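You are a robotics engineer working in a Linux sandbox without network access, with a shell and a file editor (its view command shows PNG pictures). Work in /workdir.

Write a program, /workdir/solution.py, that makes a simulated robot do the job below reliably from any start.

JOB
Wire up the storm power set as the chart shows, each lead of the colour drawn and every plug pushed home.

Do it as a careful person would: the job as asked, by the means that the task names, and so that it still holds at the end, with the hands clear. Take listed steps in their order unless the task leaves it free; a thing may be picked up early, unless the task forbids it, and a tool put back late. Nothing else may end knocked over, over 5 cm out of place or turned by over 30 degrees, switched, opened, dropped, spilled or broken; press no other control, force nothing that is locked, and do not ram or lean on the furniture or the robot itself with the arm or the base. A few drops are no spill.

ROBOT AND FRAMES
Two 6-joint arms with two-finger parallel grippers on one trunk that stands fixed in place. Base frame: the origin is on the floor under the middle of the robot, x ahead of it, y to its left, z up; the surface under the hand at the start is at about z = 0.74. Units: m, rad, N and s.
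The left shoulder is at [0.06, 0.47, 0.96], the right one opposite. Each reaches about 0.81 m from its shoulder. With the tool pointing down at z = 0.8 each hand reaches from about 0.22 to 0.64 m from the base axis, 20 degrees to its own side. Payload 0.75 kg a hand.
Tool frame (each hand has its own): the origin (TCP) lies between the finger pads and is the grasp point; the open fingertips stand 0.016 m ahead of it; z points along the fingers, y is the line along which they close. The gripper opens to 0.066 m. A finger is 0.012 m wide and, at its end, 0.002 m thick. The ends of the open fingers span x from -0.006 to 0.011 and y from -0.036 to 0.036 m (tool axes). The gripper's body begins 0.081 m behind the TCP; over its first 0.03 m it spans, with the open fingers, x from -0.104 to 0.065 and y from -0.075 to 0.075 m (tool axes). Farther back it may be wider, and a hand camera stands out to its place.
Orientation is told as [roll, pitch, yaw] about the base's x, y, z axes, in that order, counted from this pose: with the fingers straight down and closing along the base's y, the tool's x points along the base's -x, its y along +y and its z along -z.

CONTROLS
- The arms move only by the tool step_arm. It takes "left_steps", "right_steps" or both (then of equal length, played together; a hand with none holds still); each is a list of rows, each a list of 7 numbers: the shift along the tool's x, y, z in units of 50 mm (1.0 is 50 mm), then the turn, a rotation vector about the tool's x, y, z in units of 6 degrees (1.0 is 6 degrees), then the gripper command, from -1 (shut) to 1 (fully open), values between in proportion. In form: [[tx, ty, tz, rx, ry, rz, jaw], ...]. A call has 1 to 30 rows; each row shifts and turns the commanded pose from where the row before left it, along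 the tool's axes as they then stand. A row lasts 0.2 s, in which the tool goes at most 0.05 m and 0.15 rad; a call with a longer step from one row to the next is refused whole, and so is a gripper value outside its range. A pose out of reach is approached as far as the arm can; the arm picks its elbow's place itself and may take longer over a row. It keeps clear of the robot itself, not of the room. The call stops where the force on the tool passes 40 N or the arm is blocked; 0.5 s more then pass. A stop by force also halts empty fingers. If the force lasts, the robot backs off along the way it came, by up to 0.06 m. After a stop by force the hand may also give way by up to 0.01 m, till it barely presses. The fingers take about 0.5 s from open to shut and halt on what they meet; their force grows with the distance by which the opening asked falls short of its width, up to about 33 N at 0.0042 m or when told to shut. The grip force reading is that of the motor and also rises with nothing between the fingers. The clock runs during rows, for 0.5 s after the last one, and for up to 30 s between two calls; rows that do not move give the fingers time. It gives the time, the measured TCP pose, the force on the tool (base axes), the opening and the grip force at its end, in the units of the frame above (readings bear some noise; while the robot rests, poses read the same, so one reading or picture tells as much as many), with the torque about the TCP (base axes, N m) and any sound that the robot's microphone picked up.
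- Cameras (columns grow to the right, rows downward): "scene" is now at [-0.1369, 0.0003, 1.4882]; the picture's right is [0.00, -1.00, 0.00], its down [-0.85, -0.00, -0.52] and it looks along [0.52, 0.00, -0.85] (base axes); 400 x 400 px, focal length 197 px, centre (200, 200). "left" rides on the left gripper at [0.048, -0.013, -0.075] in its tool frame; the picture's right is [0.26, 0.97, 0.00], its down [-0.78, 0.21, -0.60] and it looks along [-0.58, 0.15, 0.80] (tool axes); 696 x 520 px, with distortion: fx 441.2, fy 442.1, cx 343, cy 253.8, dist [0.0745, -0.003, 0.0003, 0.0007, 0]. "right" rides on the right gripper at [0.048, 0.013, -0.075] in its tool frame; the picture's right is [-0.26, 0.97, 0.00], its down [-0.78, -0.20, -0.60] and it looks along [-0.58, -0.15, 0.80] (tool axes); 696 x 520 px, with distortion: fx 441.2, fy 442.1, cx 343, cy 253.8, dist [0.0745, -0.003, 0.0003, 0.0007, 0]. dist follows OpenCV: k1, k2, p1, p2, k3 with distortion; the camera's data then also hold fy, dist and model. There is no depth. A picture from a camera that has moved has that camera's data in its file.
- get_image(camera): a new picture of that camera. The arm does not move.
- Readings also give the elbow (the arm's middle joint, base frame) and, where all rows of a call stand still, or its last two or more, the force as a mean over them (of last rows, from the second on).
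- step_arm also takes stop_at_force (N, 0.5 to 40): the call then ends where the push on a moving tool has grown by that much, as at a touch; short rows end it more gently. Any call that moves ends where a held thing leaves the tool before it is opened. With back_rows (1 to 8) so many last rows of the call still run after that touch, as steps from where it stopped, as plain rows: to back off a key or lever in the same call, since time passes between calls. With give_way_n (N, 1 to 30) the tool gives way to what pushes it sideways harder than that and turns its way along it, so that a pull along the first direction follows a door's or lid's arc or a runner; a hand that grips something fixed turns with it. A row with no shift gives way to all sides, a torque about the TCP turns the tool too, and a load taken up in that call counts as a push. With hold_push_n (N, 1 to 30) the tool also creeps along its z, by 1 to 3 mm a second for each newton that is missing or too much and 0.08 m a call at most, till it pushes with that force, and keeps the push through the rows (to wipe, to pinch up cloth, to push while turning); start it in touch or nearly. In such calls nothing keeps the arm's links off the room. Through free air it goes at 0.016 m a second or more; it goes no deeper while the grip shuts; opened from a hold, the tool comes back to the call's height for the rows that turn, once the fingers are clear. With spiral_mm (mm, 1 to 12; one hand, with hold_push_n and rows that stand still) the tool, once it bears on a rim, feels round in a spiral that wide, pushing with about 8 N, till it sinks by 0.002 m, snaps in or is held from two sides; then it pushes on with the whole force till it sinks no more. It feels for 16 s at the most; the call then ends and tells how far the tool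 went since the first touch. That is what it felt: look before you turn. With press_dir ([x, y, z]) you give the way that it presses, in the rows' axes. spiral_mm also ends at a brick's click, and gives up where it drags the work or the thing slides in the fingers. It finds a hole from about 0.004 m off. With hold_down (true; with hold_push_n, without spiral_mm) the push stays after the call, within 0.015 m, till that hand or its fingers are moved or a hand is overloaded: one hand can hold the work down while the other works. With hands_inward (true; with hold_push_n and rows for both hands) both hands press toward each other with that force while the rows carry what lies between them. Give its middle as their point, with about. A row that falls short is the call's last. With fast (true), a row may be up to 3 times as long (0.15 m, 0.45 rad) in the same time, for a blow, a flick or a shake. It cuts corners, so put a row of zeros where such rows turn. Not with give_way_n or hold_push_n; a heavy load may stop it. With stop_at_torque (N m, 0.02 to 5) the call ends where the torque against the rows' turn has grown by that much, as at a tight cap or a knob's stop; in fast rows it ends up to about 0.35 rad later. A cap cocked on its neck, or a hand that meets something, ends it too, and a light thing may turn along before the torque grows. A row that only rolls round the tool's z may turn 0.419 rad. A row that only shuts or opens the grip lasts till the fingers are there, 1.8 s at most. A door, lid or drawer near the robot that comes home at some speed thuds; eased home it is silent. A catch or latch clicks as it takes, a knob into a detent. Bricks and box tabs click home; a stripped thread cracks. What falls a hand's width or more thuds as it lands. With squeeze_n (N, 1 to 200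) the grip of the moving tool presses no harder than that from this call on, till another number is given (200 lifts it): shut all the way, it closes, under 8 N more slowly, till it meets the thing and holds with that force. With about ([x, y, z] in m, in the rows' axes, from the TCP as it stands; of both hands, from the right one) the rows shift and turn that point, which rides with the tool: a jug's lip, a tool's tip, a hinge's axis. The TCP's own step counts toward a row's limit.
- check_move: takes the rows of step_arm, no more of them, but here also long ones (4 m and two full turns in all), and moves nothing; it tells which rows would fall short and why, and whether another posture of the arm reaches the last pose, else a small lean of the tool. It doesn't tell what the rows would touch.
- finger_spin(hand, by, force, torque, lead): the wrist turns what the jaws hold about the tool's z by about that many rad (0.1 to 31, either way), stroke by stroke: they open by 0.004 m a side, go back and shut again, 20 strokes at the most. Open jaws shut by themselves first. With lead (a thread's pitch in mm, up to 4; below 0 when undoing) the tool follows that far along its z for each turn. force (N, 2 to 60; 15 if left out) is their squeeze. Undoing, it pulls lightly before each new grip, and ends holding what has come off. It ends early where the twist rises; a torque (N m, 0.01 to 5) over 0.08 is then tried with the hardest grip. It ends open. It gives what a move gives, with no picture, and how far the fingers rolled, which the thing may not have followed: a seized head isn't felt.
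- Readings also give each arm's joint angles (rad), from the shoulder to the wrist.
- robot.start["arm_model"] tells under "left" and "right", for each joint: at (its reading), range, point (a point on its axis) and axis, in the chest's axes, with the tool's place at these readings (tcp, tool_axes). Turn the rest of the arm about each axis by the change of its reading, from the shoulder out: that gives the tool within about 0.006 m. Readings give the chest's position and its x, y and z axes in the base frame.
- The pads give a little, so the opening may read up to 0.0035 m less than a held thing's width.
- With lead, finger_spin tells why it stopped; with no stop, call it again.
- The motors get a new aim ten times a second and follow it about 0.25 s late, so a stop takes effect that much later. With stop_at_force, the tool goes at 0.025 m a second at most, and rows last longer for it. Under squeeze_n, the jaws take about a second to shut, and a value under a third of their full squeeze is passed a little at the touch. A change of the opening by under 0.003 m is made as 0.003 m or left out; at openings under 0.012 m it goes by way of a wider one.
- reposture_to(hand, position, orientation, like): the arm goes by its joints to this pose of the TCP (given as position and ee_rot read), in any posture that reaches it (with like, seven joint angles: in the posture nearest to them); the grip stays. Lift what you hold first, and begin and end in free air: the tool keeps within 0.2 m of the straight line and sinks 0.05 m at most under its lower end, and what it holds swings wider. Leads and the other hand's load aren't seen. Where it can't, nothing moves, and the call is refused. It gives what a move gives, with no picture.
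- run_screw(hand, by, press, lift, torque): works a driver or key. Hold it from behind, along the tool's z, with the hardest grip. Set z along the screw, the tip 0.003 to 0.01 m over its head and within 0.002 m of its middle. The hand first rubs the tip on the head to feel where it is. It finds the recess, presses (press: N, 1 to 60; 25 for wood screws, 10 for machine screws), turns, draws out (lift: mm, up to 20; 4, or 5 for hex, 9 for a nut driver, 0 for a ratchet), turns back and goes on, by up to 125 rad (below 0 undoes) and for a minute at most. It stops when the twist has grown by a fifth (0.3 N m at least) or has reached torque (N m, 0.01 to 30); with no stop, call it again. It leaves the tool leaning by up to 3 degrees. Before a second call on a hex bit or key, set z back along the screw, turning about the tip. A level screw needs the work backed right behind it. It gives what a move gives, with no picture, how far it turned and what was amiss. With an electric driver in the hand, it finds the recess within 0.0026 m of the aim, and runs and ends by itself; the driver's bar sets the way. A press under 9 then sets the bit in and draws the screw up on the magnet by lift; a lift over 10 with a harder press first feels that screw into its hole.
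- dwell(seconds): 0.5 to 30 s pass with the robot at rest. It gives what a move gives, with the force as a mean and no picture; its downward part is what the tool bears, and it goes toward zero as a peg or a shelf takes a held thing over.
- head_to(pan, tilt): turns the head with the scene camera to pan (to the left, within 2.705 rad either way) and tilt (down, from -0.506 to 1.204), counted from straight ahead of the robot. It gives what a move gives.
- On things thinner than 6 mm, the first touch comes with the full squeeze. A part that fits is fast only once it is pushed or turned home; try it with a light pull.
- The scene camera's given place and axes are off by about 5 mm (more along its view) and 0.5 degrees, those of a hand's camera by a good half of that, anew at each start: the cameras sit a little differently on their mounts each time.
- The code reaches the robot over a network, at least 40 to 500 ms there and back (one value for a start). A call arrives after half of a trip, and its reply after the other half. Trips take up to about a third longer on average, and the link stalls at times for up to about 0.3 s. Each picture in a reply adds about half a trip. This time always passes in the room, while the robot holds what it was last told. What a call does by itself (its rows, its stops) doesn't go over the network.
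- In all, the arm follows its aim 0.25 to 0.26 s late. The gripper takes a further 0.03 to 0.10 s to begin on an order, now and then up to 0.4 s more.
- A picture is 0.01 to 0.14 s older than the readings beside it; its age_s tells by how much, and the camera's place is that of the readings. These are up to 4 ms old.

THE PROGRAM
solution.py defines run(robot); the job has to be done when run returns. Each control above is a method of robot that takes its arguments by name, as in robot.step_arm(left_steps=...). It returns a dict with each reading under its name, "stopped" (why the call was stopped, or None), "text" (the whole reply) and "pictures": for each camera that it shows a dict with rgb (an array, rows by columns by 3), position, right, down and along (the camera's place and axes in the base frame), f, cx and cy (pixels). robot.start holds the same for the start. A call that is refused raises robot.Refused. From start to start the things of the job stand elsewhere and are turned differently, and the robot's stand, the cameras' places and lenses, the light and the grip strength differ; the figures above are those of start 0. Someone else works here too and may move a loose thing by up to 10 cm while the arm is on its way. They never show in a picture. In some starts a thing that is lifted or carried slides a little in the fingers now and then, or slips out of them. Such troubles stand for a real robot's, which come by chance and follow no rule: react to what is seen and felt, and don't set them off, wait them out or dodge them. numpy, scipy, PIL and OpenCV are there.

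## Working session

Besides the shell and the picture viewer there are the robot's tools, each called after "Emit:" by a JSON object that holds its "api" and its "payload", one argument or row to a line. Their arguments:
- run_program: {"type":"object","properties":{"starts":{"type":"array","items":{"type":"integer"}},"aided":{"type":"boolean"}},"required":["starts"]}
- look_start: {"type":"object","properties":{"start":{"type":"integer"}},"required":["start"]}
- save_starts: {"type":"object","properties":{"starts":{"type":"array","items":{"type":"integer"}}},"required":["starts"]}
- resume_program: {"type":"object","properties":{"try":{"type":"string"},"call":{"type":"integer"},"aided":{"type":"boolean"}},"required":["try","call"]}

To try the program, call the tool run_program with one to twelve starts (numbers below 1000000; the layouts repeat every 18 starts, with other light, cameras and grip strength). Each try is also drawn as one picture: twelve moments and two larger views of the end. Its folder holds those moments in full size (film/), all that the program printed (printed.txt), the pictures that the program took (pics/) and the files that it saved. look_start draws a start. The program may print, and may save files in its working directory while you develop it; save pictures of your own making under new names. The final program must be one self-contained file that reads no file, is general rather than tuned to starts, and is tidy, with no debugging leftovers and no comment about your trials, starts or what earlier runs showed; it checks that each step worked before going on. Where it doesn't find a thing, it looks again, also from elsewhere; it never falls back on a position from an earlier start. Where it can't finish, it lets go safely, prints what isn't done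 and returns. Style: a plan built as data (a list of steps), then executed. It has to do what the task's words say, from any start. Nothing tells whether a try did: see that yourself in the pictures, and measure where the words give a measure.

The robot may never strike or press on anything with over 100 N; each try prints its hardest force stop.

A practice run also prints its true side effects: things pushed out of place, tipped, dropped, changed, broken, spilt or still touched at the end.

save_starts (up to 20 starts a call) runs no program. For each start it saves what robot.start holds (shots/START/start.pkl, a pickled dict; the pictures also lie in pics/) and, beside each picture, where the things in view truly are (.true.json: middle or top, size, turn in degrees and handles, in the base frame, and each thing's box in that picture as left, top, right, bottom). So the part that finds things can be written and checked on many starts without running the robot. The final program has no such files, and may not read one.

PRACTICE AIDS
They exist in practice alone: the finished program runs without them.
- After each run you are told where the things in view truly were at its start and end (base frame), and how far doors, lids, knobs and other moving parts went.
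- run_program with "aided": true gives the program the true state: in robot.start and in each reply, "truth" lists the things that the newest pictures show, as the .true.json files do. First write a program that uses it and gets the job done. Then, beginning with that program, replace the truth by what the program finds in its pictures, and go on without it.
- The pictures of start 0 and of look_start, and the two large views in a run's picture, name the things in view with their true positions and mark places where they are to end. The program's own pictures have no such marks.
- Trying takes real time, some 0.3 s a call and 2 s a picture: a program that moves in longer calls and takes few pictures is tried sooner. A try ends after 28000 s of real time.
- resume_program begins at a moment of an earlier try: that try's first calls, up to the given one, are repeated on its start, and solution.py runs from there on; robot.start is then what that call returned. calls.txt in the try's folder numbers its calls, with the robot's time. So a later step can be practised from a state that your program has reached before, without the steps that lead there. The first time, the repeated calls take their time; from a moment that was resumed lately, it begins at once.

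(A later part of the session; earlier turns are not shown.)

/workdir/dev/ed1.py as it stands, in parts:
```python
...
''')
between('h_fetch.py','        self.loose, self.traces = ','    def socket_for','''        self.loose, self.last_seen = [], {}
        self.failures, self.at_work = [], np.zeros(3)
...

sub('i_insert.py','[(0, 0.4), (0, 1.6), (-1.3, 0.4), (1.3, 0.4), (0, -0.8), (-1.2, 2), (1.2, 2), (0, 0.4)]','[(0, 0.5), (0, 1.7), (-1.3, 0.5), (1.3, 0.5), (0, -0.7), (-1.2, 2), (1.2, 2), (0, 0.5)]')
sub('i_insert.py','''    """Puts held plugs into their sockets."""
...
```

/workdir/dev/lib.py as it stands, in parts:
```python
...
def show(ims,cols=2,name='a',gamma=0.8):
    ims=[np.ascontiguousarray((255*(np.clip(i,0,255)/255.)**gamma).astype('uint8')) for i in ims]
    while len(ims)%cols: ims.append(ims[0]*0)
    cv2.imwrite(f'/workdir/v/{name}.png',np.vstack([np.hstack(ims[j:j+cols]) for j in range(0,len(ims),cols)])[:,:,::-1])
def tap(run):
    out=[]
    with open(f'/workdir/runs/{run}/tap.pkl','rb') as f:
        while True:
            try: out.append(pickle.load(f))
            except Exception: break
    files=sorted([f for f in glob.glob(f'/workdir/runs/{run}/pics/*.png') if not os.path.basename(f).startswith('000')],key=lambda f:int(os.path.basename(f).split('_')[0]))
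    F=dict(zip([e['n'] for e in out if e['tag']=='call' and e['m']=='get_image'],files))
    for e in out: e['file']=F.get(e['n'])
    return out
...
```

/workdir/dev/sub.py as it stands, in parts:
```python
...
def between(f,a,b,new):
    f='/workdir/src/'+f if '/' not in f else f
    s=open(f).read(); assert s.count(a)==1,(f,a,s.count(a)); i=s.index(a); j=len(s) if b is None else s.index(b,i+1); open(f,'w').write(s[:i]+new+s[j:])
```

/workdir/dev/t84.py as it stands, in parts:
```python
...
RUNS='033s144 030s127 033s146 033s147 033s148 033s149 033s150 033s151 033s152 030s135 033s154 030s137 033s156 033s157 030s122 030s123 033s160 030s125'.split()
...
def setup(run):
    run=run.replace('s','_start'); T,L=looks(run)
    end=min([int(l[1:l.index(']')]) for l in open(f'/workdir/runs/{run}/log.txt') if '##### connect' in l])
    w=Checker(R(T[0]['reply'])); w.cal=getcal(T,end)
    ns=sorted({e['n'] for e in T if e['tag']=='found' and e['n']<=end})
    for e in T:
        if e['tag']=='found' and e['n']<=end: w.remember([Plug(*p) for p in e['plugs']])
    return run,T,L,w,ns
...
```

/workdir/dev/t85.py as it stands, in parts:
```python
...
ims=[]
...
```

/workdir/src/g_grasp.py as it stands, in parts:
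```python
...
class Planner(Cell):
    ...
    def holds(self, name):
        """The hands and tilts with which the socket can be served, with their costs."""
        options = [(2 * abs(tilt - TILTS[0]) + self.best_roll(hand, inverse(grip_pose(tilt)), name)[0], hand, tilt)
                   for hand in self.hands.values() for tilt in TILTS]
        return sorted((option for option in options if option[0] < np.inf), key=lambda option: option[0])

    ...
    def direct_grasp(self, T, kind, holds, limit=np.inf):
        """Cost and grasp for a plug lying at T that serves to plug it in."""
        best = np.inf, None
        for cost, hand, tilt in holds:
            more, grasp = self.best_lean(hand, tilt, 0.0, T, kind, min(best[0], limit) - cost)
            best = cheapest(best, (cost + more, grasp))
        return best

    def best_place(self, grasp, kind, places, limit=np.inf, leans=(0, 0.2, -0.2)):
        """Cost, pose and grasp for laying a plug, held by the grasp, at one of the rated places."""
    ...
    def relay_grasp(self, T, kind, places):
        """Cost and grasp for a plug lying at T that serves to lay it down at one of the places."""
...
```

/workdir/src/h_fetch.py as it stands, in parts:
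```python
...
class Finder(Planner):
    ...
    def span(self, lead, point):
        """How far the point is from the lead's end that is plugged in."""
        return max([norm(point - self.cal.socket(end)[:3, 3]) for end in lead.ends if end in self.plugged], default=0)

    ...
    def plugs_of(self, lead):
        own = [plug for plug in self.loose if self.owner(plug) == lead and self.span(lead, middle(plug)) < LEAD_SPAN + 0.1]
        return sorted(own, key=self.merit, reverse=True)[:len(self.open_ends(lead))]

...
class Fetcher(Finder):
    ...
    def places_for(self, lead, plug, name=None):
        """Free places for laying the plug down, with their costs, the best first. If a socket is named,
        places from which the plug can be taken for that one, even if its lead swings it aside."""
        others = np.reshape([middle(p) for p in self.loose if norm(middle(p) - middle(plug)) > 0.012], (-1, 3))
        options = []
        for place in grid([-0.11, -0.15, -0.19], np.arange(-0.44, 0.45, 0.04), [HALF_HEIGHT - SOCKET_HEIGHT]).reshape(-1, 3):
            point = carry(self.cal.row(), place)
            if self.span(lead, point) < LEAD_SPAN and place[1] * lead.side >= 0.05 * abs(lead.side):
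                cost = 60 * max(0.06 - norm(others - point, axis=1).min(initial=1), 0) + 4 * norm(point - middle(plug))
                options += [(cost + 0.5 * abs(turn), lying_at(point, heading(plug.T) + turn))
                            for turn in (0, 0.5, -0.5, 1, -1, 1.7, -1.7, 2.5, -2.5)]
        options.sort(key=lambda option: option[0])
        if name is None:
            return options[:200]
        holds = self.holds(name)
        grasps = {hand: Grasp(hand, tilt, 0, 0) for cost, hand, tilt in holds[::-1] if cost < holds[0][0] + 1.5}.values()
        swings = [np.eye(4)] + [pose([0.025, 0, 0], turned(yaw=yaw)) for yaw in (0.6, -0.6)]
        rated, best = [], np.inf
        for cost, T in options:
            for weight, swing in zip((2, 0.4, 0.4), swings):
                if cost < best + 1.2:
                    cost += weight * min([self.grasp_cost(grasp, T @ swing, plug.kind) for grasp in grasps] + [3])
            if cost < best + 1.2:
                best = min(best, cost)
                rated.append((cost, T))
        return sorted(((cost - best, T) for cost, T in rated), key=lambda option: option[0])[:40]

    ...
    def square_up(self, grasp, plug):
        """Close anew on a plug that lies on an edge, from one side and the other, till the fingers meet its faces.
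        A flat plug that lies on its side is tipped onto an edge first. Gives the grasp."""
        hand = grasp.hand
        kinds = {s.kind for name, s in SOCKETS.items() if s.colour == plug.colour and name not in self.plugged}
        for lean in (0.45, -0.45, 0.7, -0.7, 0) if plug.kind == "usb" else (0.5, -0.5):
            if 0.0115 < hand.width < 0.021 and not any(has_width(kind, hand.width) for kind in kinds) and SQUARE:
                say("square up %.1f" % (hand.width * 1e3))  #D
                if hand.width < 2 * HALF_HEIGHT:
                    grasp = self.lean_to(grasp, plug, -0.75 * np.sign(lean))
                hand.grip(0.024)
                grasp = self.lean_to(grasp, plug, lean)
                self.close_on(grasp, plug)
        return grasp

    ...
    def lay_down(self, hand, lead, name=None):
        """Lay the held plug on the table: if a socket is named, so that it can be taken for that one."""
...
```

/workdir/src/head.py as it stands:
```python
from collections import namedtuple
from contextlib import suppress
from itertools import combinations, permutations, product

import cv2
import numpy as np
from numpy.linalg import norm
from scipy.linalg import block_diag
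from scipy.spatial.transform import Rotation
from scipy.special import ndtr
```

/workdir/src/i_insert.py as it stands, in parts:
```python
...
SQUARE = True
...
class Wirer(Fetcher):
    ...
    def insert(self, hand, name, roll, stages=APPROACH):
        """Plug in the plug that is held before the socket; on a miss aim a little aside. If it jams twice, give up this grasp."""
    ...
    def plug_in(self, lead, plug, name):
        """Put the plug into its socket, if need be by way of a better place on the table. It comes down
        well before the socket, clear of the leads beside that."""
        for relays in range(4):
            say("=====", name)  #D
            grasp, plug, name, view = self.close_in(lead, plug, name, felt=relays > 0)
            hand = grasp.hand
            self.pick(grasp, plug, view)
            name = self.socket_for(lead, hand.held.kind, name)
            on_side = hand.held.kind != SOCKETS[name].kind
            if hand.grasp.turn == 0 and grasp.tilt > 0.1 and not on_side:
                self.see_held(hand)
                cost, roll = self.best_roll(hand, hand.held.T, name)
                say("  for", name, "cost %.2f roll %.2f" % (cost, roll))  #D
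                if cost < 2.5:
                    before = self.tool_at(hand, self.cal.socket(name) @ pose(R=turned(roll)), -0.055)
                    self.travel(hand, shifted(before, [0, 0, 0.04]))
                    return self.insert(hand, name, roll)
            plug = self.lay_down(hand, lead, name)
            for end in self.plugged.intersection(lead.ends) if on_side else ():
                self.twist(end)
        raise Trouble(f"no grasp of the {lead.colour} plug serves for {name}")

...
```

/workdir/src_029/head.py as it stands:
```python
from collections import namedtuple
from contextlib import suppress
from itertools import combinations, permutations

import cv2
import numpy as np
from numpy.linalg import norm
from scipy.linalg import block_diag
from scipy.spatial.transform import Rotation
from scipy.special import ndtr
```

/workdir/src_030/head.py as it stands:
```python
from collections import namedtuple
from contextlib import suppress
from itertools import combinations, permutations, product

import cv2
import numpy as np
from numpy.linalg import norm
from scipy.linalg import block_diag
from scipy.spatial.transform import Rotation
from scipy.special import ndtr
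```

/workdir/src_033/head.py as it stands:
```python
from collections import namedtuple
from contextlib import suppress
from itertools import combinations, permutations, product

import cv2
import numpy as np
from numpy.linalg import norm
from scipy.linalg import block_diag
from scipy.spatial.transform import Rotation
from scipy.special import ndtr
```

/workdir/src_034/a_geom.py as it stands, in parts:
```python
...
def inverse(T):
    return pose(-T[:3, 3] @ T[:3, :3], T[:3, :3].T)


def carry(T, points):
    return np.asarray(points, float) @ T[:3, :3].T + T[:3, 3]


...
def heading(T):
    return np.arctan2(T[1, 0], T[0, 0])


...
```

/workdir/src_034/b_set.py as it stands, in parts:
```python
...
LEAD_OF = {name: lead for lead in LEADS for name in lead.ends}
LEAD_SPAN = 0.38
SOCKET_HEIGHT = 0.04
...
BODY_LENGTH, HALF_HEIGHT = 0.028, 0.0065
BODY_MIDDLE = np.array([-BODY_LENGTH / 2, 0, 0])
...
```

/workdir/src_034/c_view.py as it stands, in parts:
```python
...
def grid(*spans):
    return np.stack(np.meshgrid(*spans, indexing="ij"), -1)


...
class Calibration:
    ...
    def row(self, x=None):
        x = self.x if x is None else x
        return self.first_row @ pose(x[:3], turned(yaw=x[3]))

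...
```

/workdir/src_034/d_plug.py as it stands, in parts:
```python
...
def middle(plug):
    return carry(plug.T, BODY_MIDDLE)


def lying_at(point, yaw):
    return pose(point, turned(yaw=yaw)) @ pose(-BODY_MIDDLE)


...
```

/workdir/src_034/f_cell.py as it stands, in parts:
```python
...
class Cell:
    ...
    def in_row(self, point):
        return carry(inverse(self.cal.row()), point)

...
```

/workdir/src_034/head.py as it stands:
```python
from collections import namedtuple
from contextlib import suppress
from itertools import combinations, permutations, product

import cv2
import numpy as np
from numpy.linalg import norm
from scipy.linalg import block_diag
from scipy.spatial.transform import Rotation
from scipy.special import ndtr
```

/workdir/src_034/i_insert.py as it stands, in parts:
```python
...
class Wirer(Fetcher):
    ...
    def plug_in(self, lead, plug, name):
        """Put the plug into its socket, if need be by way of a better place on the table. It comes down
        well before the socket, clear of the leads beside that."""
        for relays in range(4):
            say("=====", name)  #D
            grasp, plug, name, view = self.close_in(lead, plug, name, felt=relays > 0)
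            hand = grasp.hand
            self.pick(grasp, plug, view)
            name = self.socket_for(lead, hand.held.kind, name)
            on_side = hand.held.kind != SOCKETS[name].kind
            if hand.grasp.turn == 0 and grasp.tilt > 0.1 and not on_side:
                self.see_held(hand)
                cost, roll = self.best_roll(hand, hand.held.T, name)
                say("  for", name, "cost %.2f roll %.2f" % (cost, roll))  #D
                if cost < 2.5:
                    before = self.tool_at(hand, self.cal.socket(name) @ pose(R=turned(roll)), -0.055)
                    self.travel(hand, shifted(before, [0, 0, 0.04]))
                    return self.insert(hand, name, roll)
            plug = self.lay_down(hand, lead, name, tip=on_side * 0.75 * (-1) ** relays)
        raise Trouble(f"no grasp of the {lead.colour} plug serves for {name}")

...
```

```bash
cd /workdir; for s in 174 180 216 162 153 159 166 158; do echo == $s; awk '/connect.*white/{p=1} p&&/in lamp/{exit} p' runs/034_start$s/log.txt | grep -E "choose|near|gentle|squared|lay down|for lamp" | tr -s ' ' | cut -c1-150; done; grep -h "choose.*usb" runs/03[03]_start{126,144}/log.txt runs/029_start108/log.txt | grep barrel | cut -c1-150
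```

```text
== 174
[162] choose [('0.93 4.0', 'barrel', array([ -63., -113.]), 'lamp'), ('0.88 0.0', 'usb', array([-110., -122.]), 'LAMP')]
[165] near right [0. 0. 0.] barrel 0.88 moved 3 turn 0.01 [ -61.37 -115.46 -34.36] -78.0
[171] gentle 12.6 8.9
[173] lay down [-190. 120. -33.5] -78.0 (0.0, 0, 0.0)
[183] near left [0.57 0. 0. ] barrel 0.93 moved 6 turn 0.68 [-193.79 115.85 -32.53] -117.0
[185] near left [0.57 0. 0. ] barrel 0.87 moved 2 turn 0.01 [-193.84 117.77 -31.05] -117.0
[191] gentle 16.8 8.4
[195] squared 12.6 0.5
[198] for lamp cost 0.00 roll 0.00
== 180
[166] choose [('0.76 4.0', 'barrel', array([ -82., -136.]), 'lamp'), ('0.89 3.3', 'usb', array([-127., -150.]), 'LAMP')]
[169] near right [0.2 0. 0. ] barrel 0.83 moved 2 turn 0.01 [ -81.67 -134.56 -33.59] -69.0
[178] gentle 12.4 8.0
[182] for lamp cost inf roll 0.00
[182] lay down [-150. -40. -33.5] -69.0 (0.2, 0, 0.0)
[192] near left [0.57 0. 0. ] barrel 0.87 moved 9 turn 0.11 [-158.14 -40.37 -30.67] -63.0
[199] gentle 17.0 9.7
[203] squared 12.4 0.5
[207] for lamp cost 0.00 roll 0.00
== 216
[165] choose [('0.75 4.0', 'barrel', array([ -81., -133.]), 'lamp'), ('0.90 3.3', 'usb', array([-127., -150.]), 'LAMP')]
[168] near right [0.2 0. 0. ] barrel 0.82 moved 1 turn 0.01 [ -81.25 -134.38 -34.23] -69.0
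[177] gentle 12.6 8.1
[181] for lamp cost inf roll 0.00
[181] lay down [-150. -40. -33.5] -69.0 (0.2, 0, 0.0)
[191] near left [0.57 0. 0. ] barrel 0.81 moved 7 turn 0.08 [-155.93 -44.23 -33.44] -64.0
[198] gentle 17.4 10.2
[202] squared 12.6 0.5
[206] for lamp cost 0.00 roll 0.00
== 162
[228] choose [('0.74 4.0', 'barrel', array([ -81., -138.]), 'lamp'), ('0.87 3.3', 'usb', array([-127., -150.]), 'LAMP')]
[231] near right [0.2 0. 0. ] barrel 0.86 moved 5 turn 0.02 [ -80.73 -132.91 -34.15] -69.0
[237] gentle 12.5 8.1
[240] for lamp cost inf roll 0.00
[240] lay down [-150. -40. -33.5] -69.0 (0.2, 0, 0.0)
[250] near left [0.57 0. 0. ] barrel 0.59 moved 68 turn 2.95 [-135.89 -106.59 -35.57] 100.0
[253] near right [0.4 0. 0. ] barrel 0.75 moved 22 turn 2.71 [-145.77 -88.39 -28.05] -55.0
[256] near left [0.57 0. 0. ] usb 0.56 moved 10 turn 0.24 [-142.22 -97.38 -27.62] -69.0
[263] gentle 9.7 0.3
[267] choose [('0.89 3.3', 'usb', array([-126., -150.]), 'LAMP')]
[270] near right [0.2 0. 0. ] usb 0.88 moved 4 turn 0.11 [-124.57 -154.21 -34.1 ] -61.0
[276] gentle 15.4 9.8
[279] lay down [-190. -80. -33.5] -61.0 (0.2, 0, 0.0)
[289] near left [0.43 0. 0. ] usb 0.79 moved 12 turn 0.23 [-199.17 -88.24 -31.52] -75.0
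[295] gentle 19.6 9.2
[300] choose [('0.89 0.4', 'barrel', array([-150., -103.]), 'lamp'), ('0.79 0.2', 'usb', array([-226., -85.]), 'LAMP')]
[302] near left [0.57 0. 0. ] barrel 0.90 moved 1 turn 0.00 [-150.04 -103.87 -33.97] -56.0
[309] gentle 12.3 9.9
[312] for lamp cost 0.00 roll 0.00
== 153
[168] choose [('0.90 4.0', 'barrel', array([ -22., -128.]), 'lamp'), ('0.93 3.1', 'usb', array([ -70., -119.]), 'LAMP')]
[171] near right [-0.2 0.45 0. ] barrel 0.91 moved 24 turn 0.04 [ -41.38 -142.2 -33.91] -103.0
[173] near right [-0.2 0.3 0. ] barrel 0.93 moved 1 turn 0.00 [ -41.04 -143. -33.89] -103.0
[179] gentle 14.0 9.2
[182] lay down [-150. 40. -33.5] -103.0 (-0.2, 0, 0.0)
[192] near left [0.57 0. 0. ] barrel 0.93 moved 38 turn 0.90 [-184.33 24.06 -32.85] -154.0
[194] near left [0.57 0. 0. ] barrel 0.90 moved 1 turn 0.01 [-183.72 24.87 -33.28] -155.0
[200] gentle 12.6 7.7
[203] for lamp cost 0.00 roll 0.00
== 159
[170] choose [('0.92 4.0', 'barrel', array([ -35., -102.]), 'lamp'), ('0.89 0.3', 'usb', array([-81., -91.]), 'LAMP')]
[173] near right [0. 0.2 0. ] barrel 0.89 moved 5 turn 0.00 [ -30.69 -106.09 -34.37] -104.0
[175] near right [-0.2 0.3 0. ] barrel 0.90 moved 0 turn 0.01 [ -30.8 -105.78 -34.54] -104.0
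[181] gentle 14.3 9.1
[184] lay down [-150. 80. -33.5] -76.0 (-0.2, 0, 0.0)
[194] near left [0.57 0. 0. ] barrel 0.92 moved 20 turn 0.93 [-168.12 71.67 -33.99] -129.0
[196] near left [0.57 0. 0. ] barrel 0.85 moved 2 turn 0.01 [-169.19 70.43 -33.58] -129.0
[202] gentle 12.2 10.6
[205] for lamp cost 0.00 roll 0.00
== 166
[165] choose [('0.92 4.0', 'barrel', array([-79., -74.]), 'lamp'), ('0.86 0.0', 'usb', array([-131., -78.]), 'LAMP')]
[168] near right [0.2 0. 0. ] barrel 0.91 moved 5 turn 0.01 [-84.67 -72.62 -33.14] -82.0
[174] gentle 12.4 9.5
[177] for lamp cost inf roll 0.00
[177] lay down [-190. -0. -33.5] -83.0 (0.2, 0, 0.0)
[187] near left [0.57 0. 0. ] barrel 0.88 moved 9 turn 0.57 [-193.4 -8.57 -34.48] -115.0
[189] near left [0.57 0. 0. ] barrel 0.89 moved 1 turn 0.00 [-193.87 -9.19 -33.66] -115.0
[198] gentle 12.4 8.7
[202] for lamp cost 0.00 roll 0.00
== 158
[167] choose [('0.93 3.2', 'barrel', array([-59., -4.]), 'lamp'), ('0.95 0.0', 'usb', array([-102., -25.]), 'LAMP')]
[170] near right [0. 0. 0.] barrel 0.91 moved 0 turn 0.00 [-58.74 -3.71 -32.96] -64.0
[176] gentle 12.6 8.1
[178] lay down [-110. 80. -33.5] -64.0 (0.0, 0, 0.0)
[188] near left [0.57 0. 0. ] barrel 0.90 moved 10 turn 0.14 [-100.92 74.93 -33.57] -56.0
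[194] gentle 12.2 8.7
[197] for lamp cost 0.00 roll 0.00
[172] choose [('0.89 3.3', 'usb', array([-127., -150.]), 'LAMP'), ('0.76 4.0', 'barrel', array([ -82., -137.]), 'lamp')]
[170] choose [('0.89 3.3', 'usb', array([-127., -150.]), 'LAMP'), ('0.76 4.0', 'barrel', array([ -82., -134.]), 'lamp')]
[349] choose [('0.91 3.3', 'usb', array([-125., -151.]), 'LAMP'), ('0.80 0.4', 'barrel', array([-110.,  200.]), 'lamp')]
```

```bash
cd /workdir; cp src_034/i_insert.py src/i_insert.py; cp src_034/j_review.py src/j_review.py; python3 - <<'E'
import sys; sys.path.insert(0,'dev'); from sub import *
sub('i_insert.py','plug = self.lay_down(hand, lead, name, tip=on_side * 0.75 * (-1) ** relays)','plug = self.lay_down(hand, lead, name)')
sub('h_fetch.py',' and SQUARE:',':')
between('h_fetch.py','''        others = np.reshape(''','''        options.sort(key=lambda option: option[0])
        if name is None''','''        others = [p for p in self.loose if norm(middle(p) - middle(plug)) > 0.012]
        mates = [p for p in self.plugs_of(lead) if p.kind == "usb" != plug.kind and norm(middle(p) - middle(plug)) > 0.012]
        options = []
        for place in grid(XS, np.arange(-0.44, 0.45, 0.04), [HALF_HEIGHT - SOCKET_HEIGHT]).reshape(-1, 3):
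            point = carry(self.cal.row(), place)
            if self.span(lead, point) < LEAD_SPAN and place[1] * lead.side >= 0.05 * abs(lead.side):
                cost = 60 * max(0.06 - min([norm(middle(p) - point) for p in others] + [1]), 0) + 4 * norm(point - middle(plug))
                for mate in mates:
                    before, after = carry(inverse(mate.T), [middle(plug), point])[:, 1]
                    cost += KK * np.clip(0.04 - after * np.sign(before), 0, 0.05)
                options += [(cost + 0.5 * abs(turn), lying_at(point, heading(plug.T) + turn))
                            for turn in (0, 0.5, -0.5, 1, -1, 1.7, -1.7, 2.5, -2.5)]
''')
E
cat > dev/t89.py <<'E'
from t84 import *
import lib,t84
for r in [RUNS[k] for k in (0,2,3,4,7,9,12,14,15,16)]:
    run,T,L,w,ns=setup(r); lead=LEAD_OF['lamp']; w.plugged={'SUN+','SUN-','solar +','solar -'}
    ps=sorted(w.plugs_of(lead),key=lambda p:-w.in_row(middle(p))[0]); p=ps[0]._replace(kind='barrel'); u=ps[1]._replace(kind='usb')
    w.loose=[q for q in w.loose if q.colour!='white']+[p,u]
    print('L%d'%(int(run.split('start')[1])%18),'row',w.cal.row()[:2,3],(w.in_row(middle(p))[:2]*1e3).round(),round(np.degrees(heading(p.T))),(w.in_row(middle(u))[:2]*1e3).round(),round(np.degrees(heading(u.T))))
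    for kk,xs in ((0,[-.11,-.15,-.19]),(40,[-.08,-.11,-.15,-.19]),(80,[-.06,-.085,-.11,-.15,-.19])):
        lib.KK=kk; lib.XS=xs
        pl=w.places_for(lead,p,'lamp'); m,g=w.relay_grasp(p.T,p.kind,pl); c,P,g2=w.best_place(g,p.kind,pl)
        print('    ',kk,(w.in_row(carry(P,BODY_MIDDLE))[:2]*1e3).round(),round(np.degrees(heading(P))),'lateral %.0f'%(carry(inverse(u.T),carry(P,BODY_MIDDLE))[1]*1e3),'cost %.1f'%m,g.hand.name,'then %.1f'%w.direct_grasp(P,'barrel',w.holds('lamp'))[0],flush=True)
E
cd dev; time python3 t89.py
```

```text
L0 row [0.54 0.01] [ -82. -134.] -69 [-127. -150.] -69
     0 [-190.  -80.] -69 lateral -33 cost 0.0 right then 0.4
     40 [-150.  -40.] -69 lateral 18 cost 0.0 right then 0.4
     80 [-150.   40.] -97 lateral 47 cost 0.7 right then 0.4
L2 row [0.55 0.05] [-51. -44.] -129 [-86. -14.] -128
     0 [-150.  -40.] -71 lateral -35 cost 0.4 right then 0.4
     40 [-80. -80.] -71 lateral 45 cost 0.9 right then 0.4
     80 [-85. -80.] -71 lateral 41 cost 0.9 right then 0.4
L3 row [ 0.49 -0.05] [-45. -96.] -79 [ -93. -104.] -79
     0 [-150.   -0.] -79 lateral -37 cost 0.1 right then 0.4
     40 [-80.  40.] -79 lateral 39 cost 0.6 right then 0.4
     80 [-85.  80.] -22 lateral 41 cost 0.7 right then 0.4
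L4 row [ 0.54 -0.05] [-79. -74.] -82 [-130.  -79.] -83
     0 [-150.   -0.] -54 lateral -11 cost 0.0 right then 0.4
     40 [-110.   40.] -54 lateral 34 cost 0.2 right then 0.5
     80 [-85.  -0.] -82 lateral 54 cost 0.2 right then 0.4
L7 row [0.55 0.01] [-47. -91.] -121 [-89. -66.] -121
     0 [-150.   -0.] -92 lateral -87 cost 0.2 right then 0.4
     40 [-150.   -0.] -92 lateral -87 cost 0.2 right then 0.4
     80 [-150.   -0.] -92 lateral -87 cost 0.2 right then 0.4
L9 row [0.55 0.  ] [ -69. -118.] -101 [ -87. -130.] -103
     0 [-190.  -80.] -73 lateral -111 cost 0.1 right then 0.4
     40 [-190.  -80.] -73 lateral -111 cost 0.1 right then 0.4
     80 [-190.  -80.] -73 lateral -111 cost 0.1 right then 0.4
L12 row [ 0.55 -0.09] [ -64. -113.] -78 [-111. -122.] -78
     0 [-190.  120.] -78 lateral -28 cost 0.3 right then 0.4
     40 [-110.   80.] -49 lateral 42 cost 0.6 right then 0.4
     80 [-110.   80.] -49 lateral 42 cost 0.6 right then 0.4
L14 row [ 0.54 -0.1 ] [-58.  -4.] -64 [-102.  -25.] -65
     0 [-110.   80.] -64 lateral 38 cost 0.1 right then 0.4
     40 [-110.   80.] -64 lateral 38 cost 0.1 right then 0.4
     80 [-110.   80.] -64 lateral 38 cost 0.1 right then 0.4
L15 row [ 0.55 -0.09] [ -36. -104.] -105 [-82. -92.] -105
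     0 [-150.   80.] -76 lateral -112 cost 0.9 right then 0.4
     40 [-150.   80.] -76 lateral -112 cost 0.9 right then 0.4
     80 [-150.   80.] -76 lateral -112 cost 0.9 right then 0.4
L16 row [ 0.54 -0.09] [-66. -16.] -102 [-113.   -5.] -102
     0 [-150.   80.] -74 lateral -56 cost 0.1 right then 0.4
     40 [-80.  40.] -74 lateral 22 cost 0.1 right then 0.4
     80 [-85.  40.] -74 lateral 17 cost 0.6 right then 0.4
real	1m4.966s
user	0m52.040s
sys	0m12.124s
```

```bash
cd /workdir/dev; rm -f ../v/a.png; ls ../runs/036_start162/pics | head -30 | tr '\n' ' '; python3 - <<'E'
from lib import *
run='036_start162'; T=tap(run)
files=sorted(glob.glob(f'/workdir/runs/{run}/pics/*.png'),key=lambda f:int(os.path.basename(f).split('_')[0]))
ns=[e['n'] for e in T if e['tag']=='call' and e['m']=='get_image']; print(len(files),len(ns))
F=dict(zip(ns,files[-len(ns):])); ims=[]
for n in (17,20,39,49,52,55,65,68,96):
    im=cv2.imread(F[n])[::-1,::-1,::-1]; im=cv2.resize(im,None,fx=.7,fy=.7).copy(); cv2.putText(im,str(n),(2,14),0,.5,(255,255,0)); ims.append(im)
show(ims,3)
E
```

```text
387_left.json 387_left.png 392_left.json 392_left.png 394_left.json 394_left.png 405_left.json 405_left.png 408_left.json 408_left.png 411_left.json 411_left.png 421_left.json 421_left.png 424_left.json 424_left.png 427_left.json 427_left.png 438_left.json 438_left.png 441_left.json 441_left.png 444_left.json 444_left.png 455_left.json 455_left.png 458_left.json 458_left.png 471_left.json 471_left.png 43 42
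```

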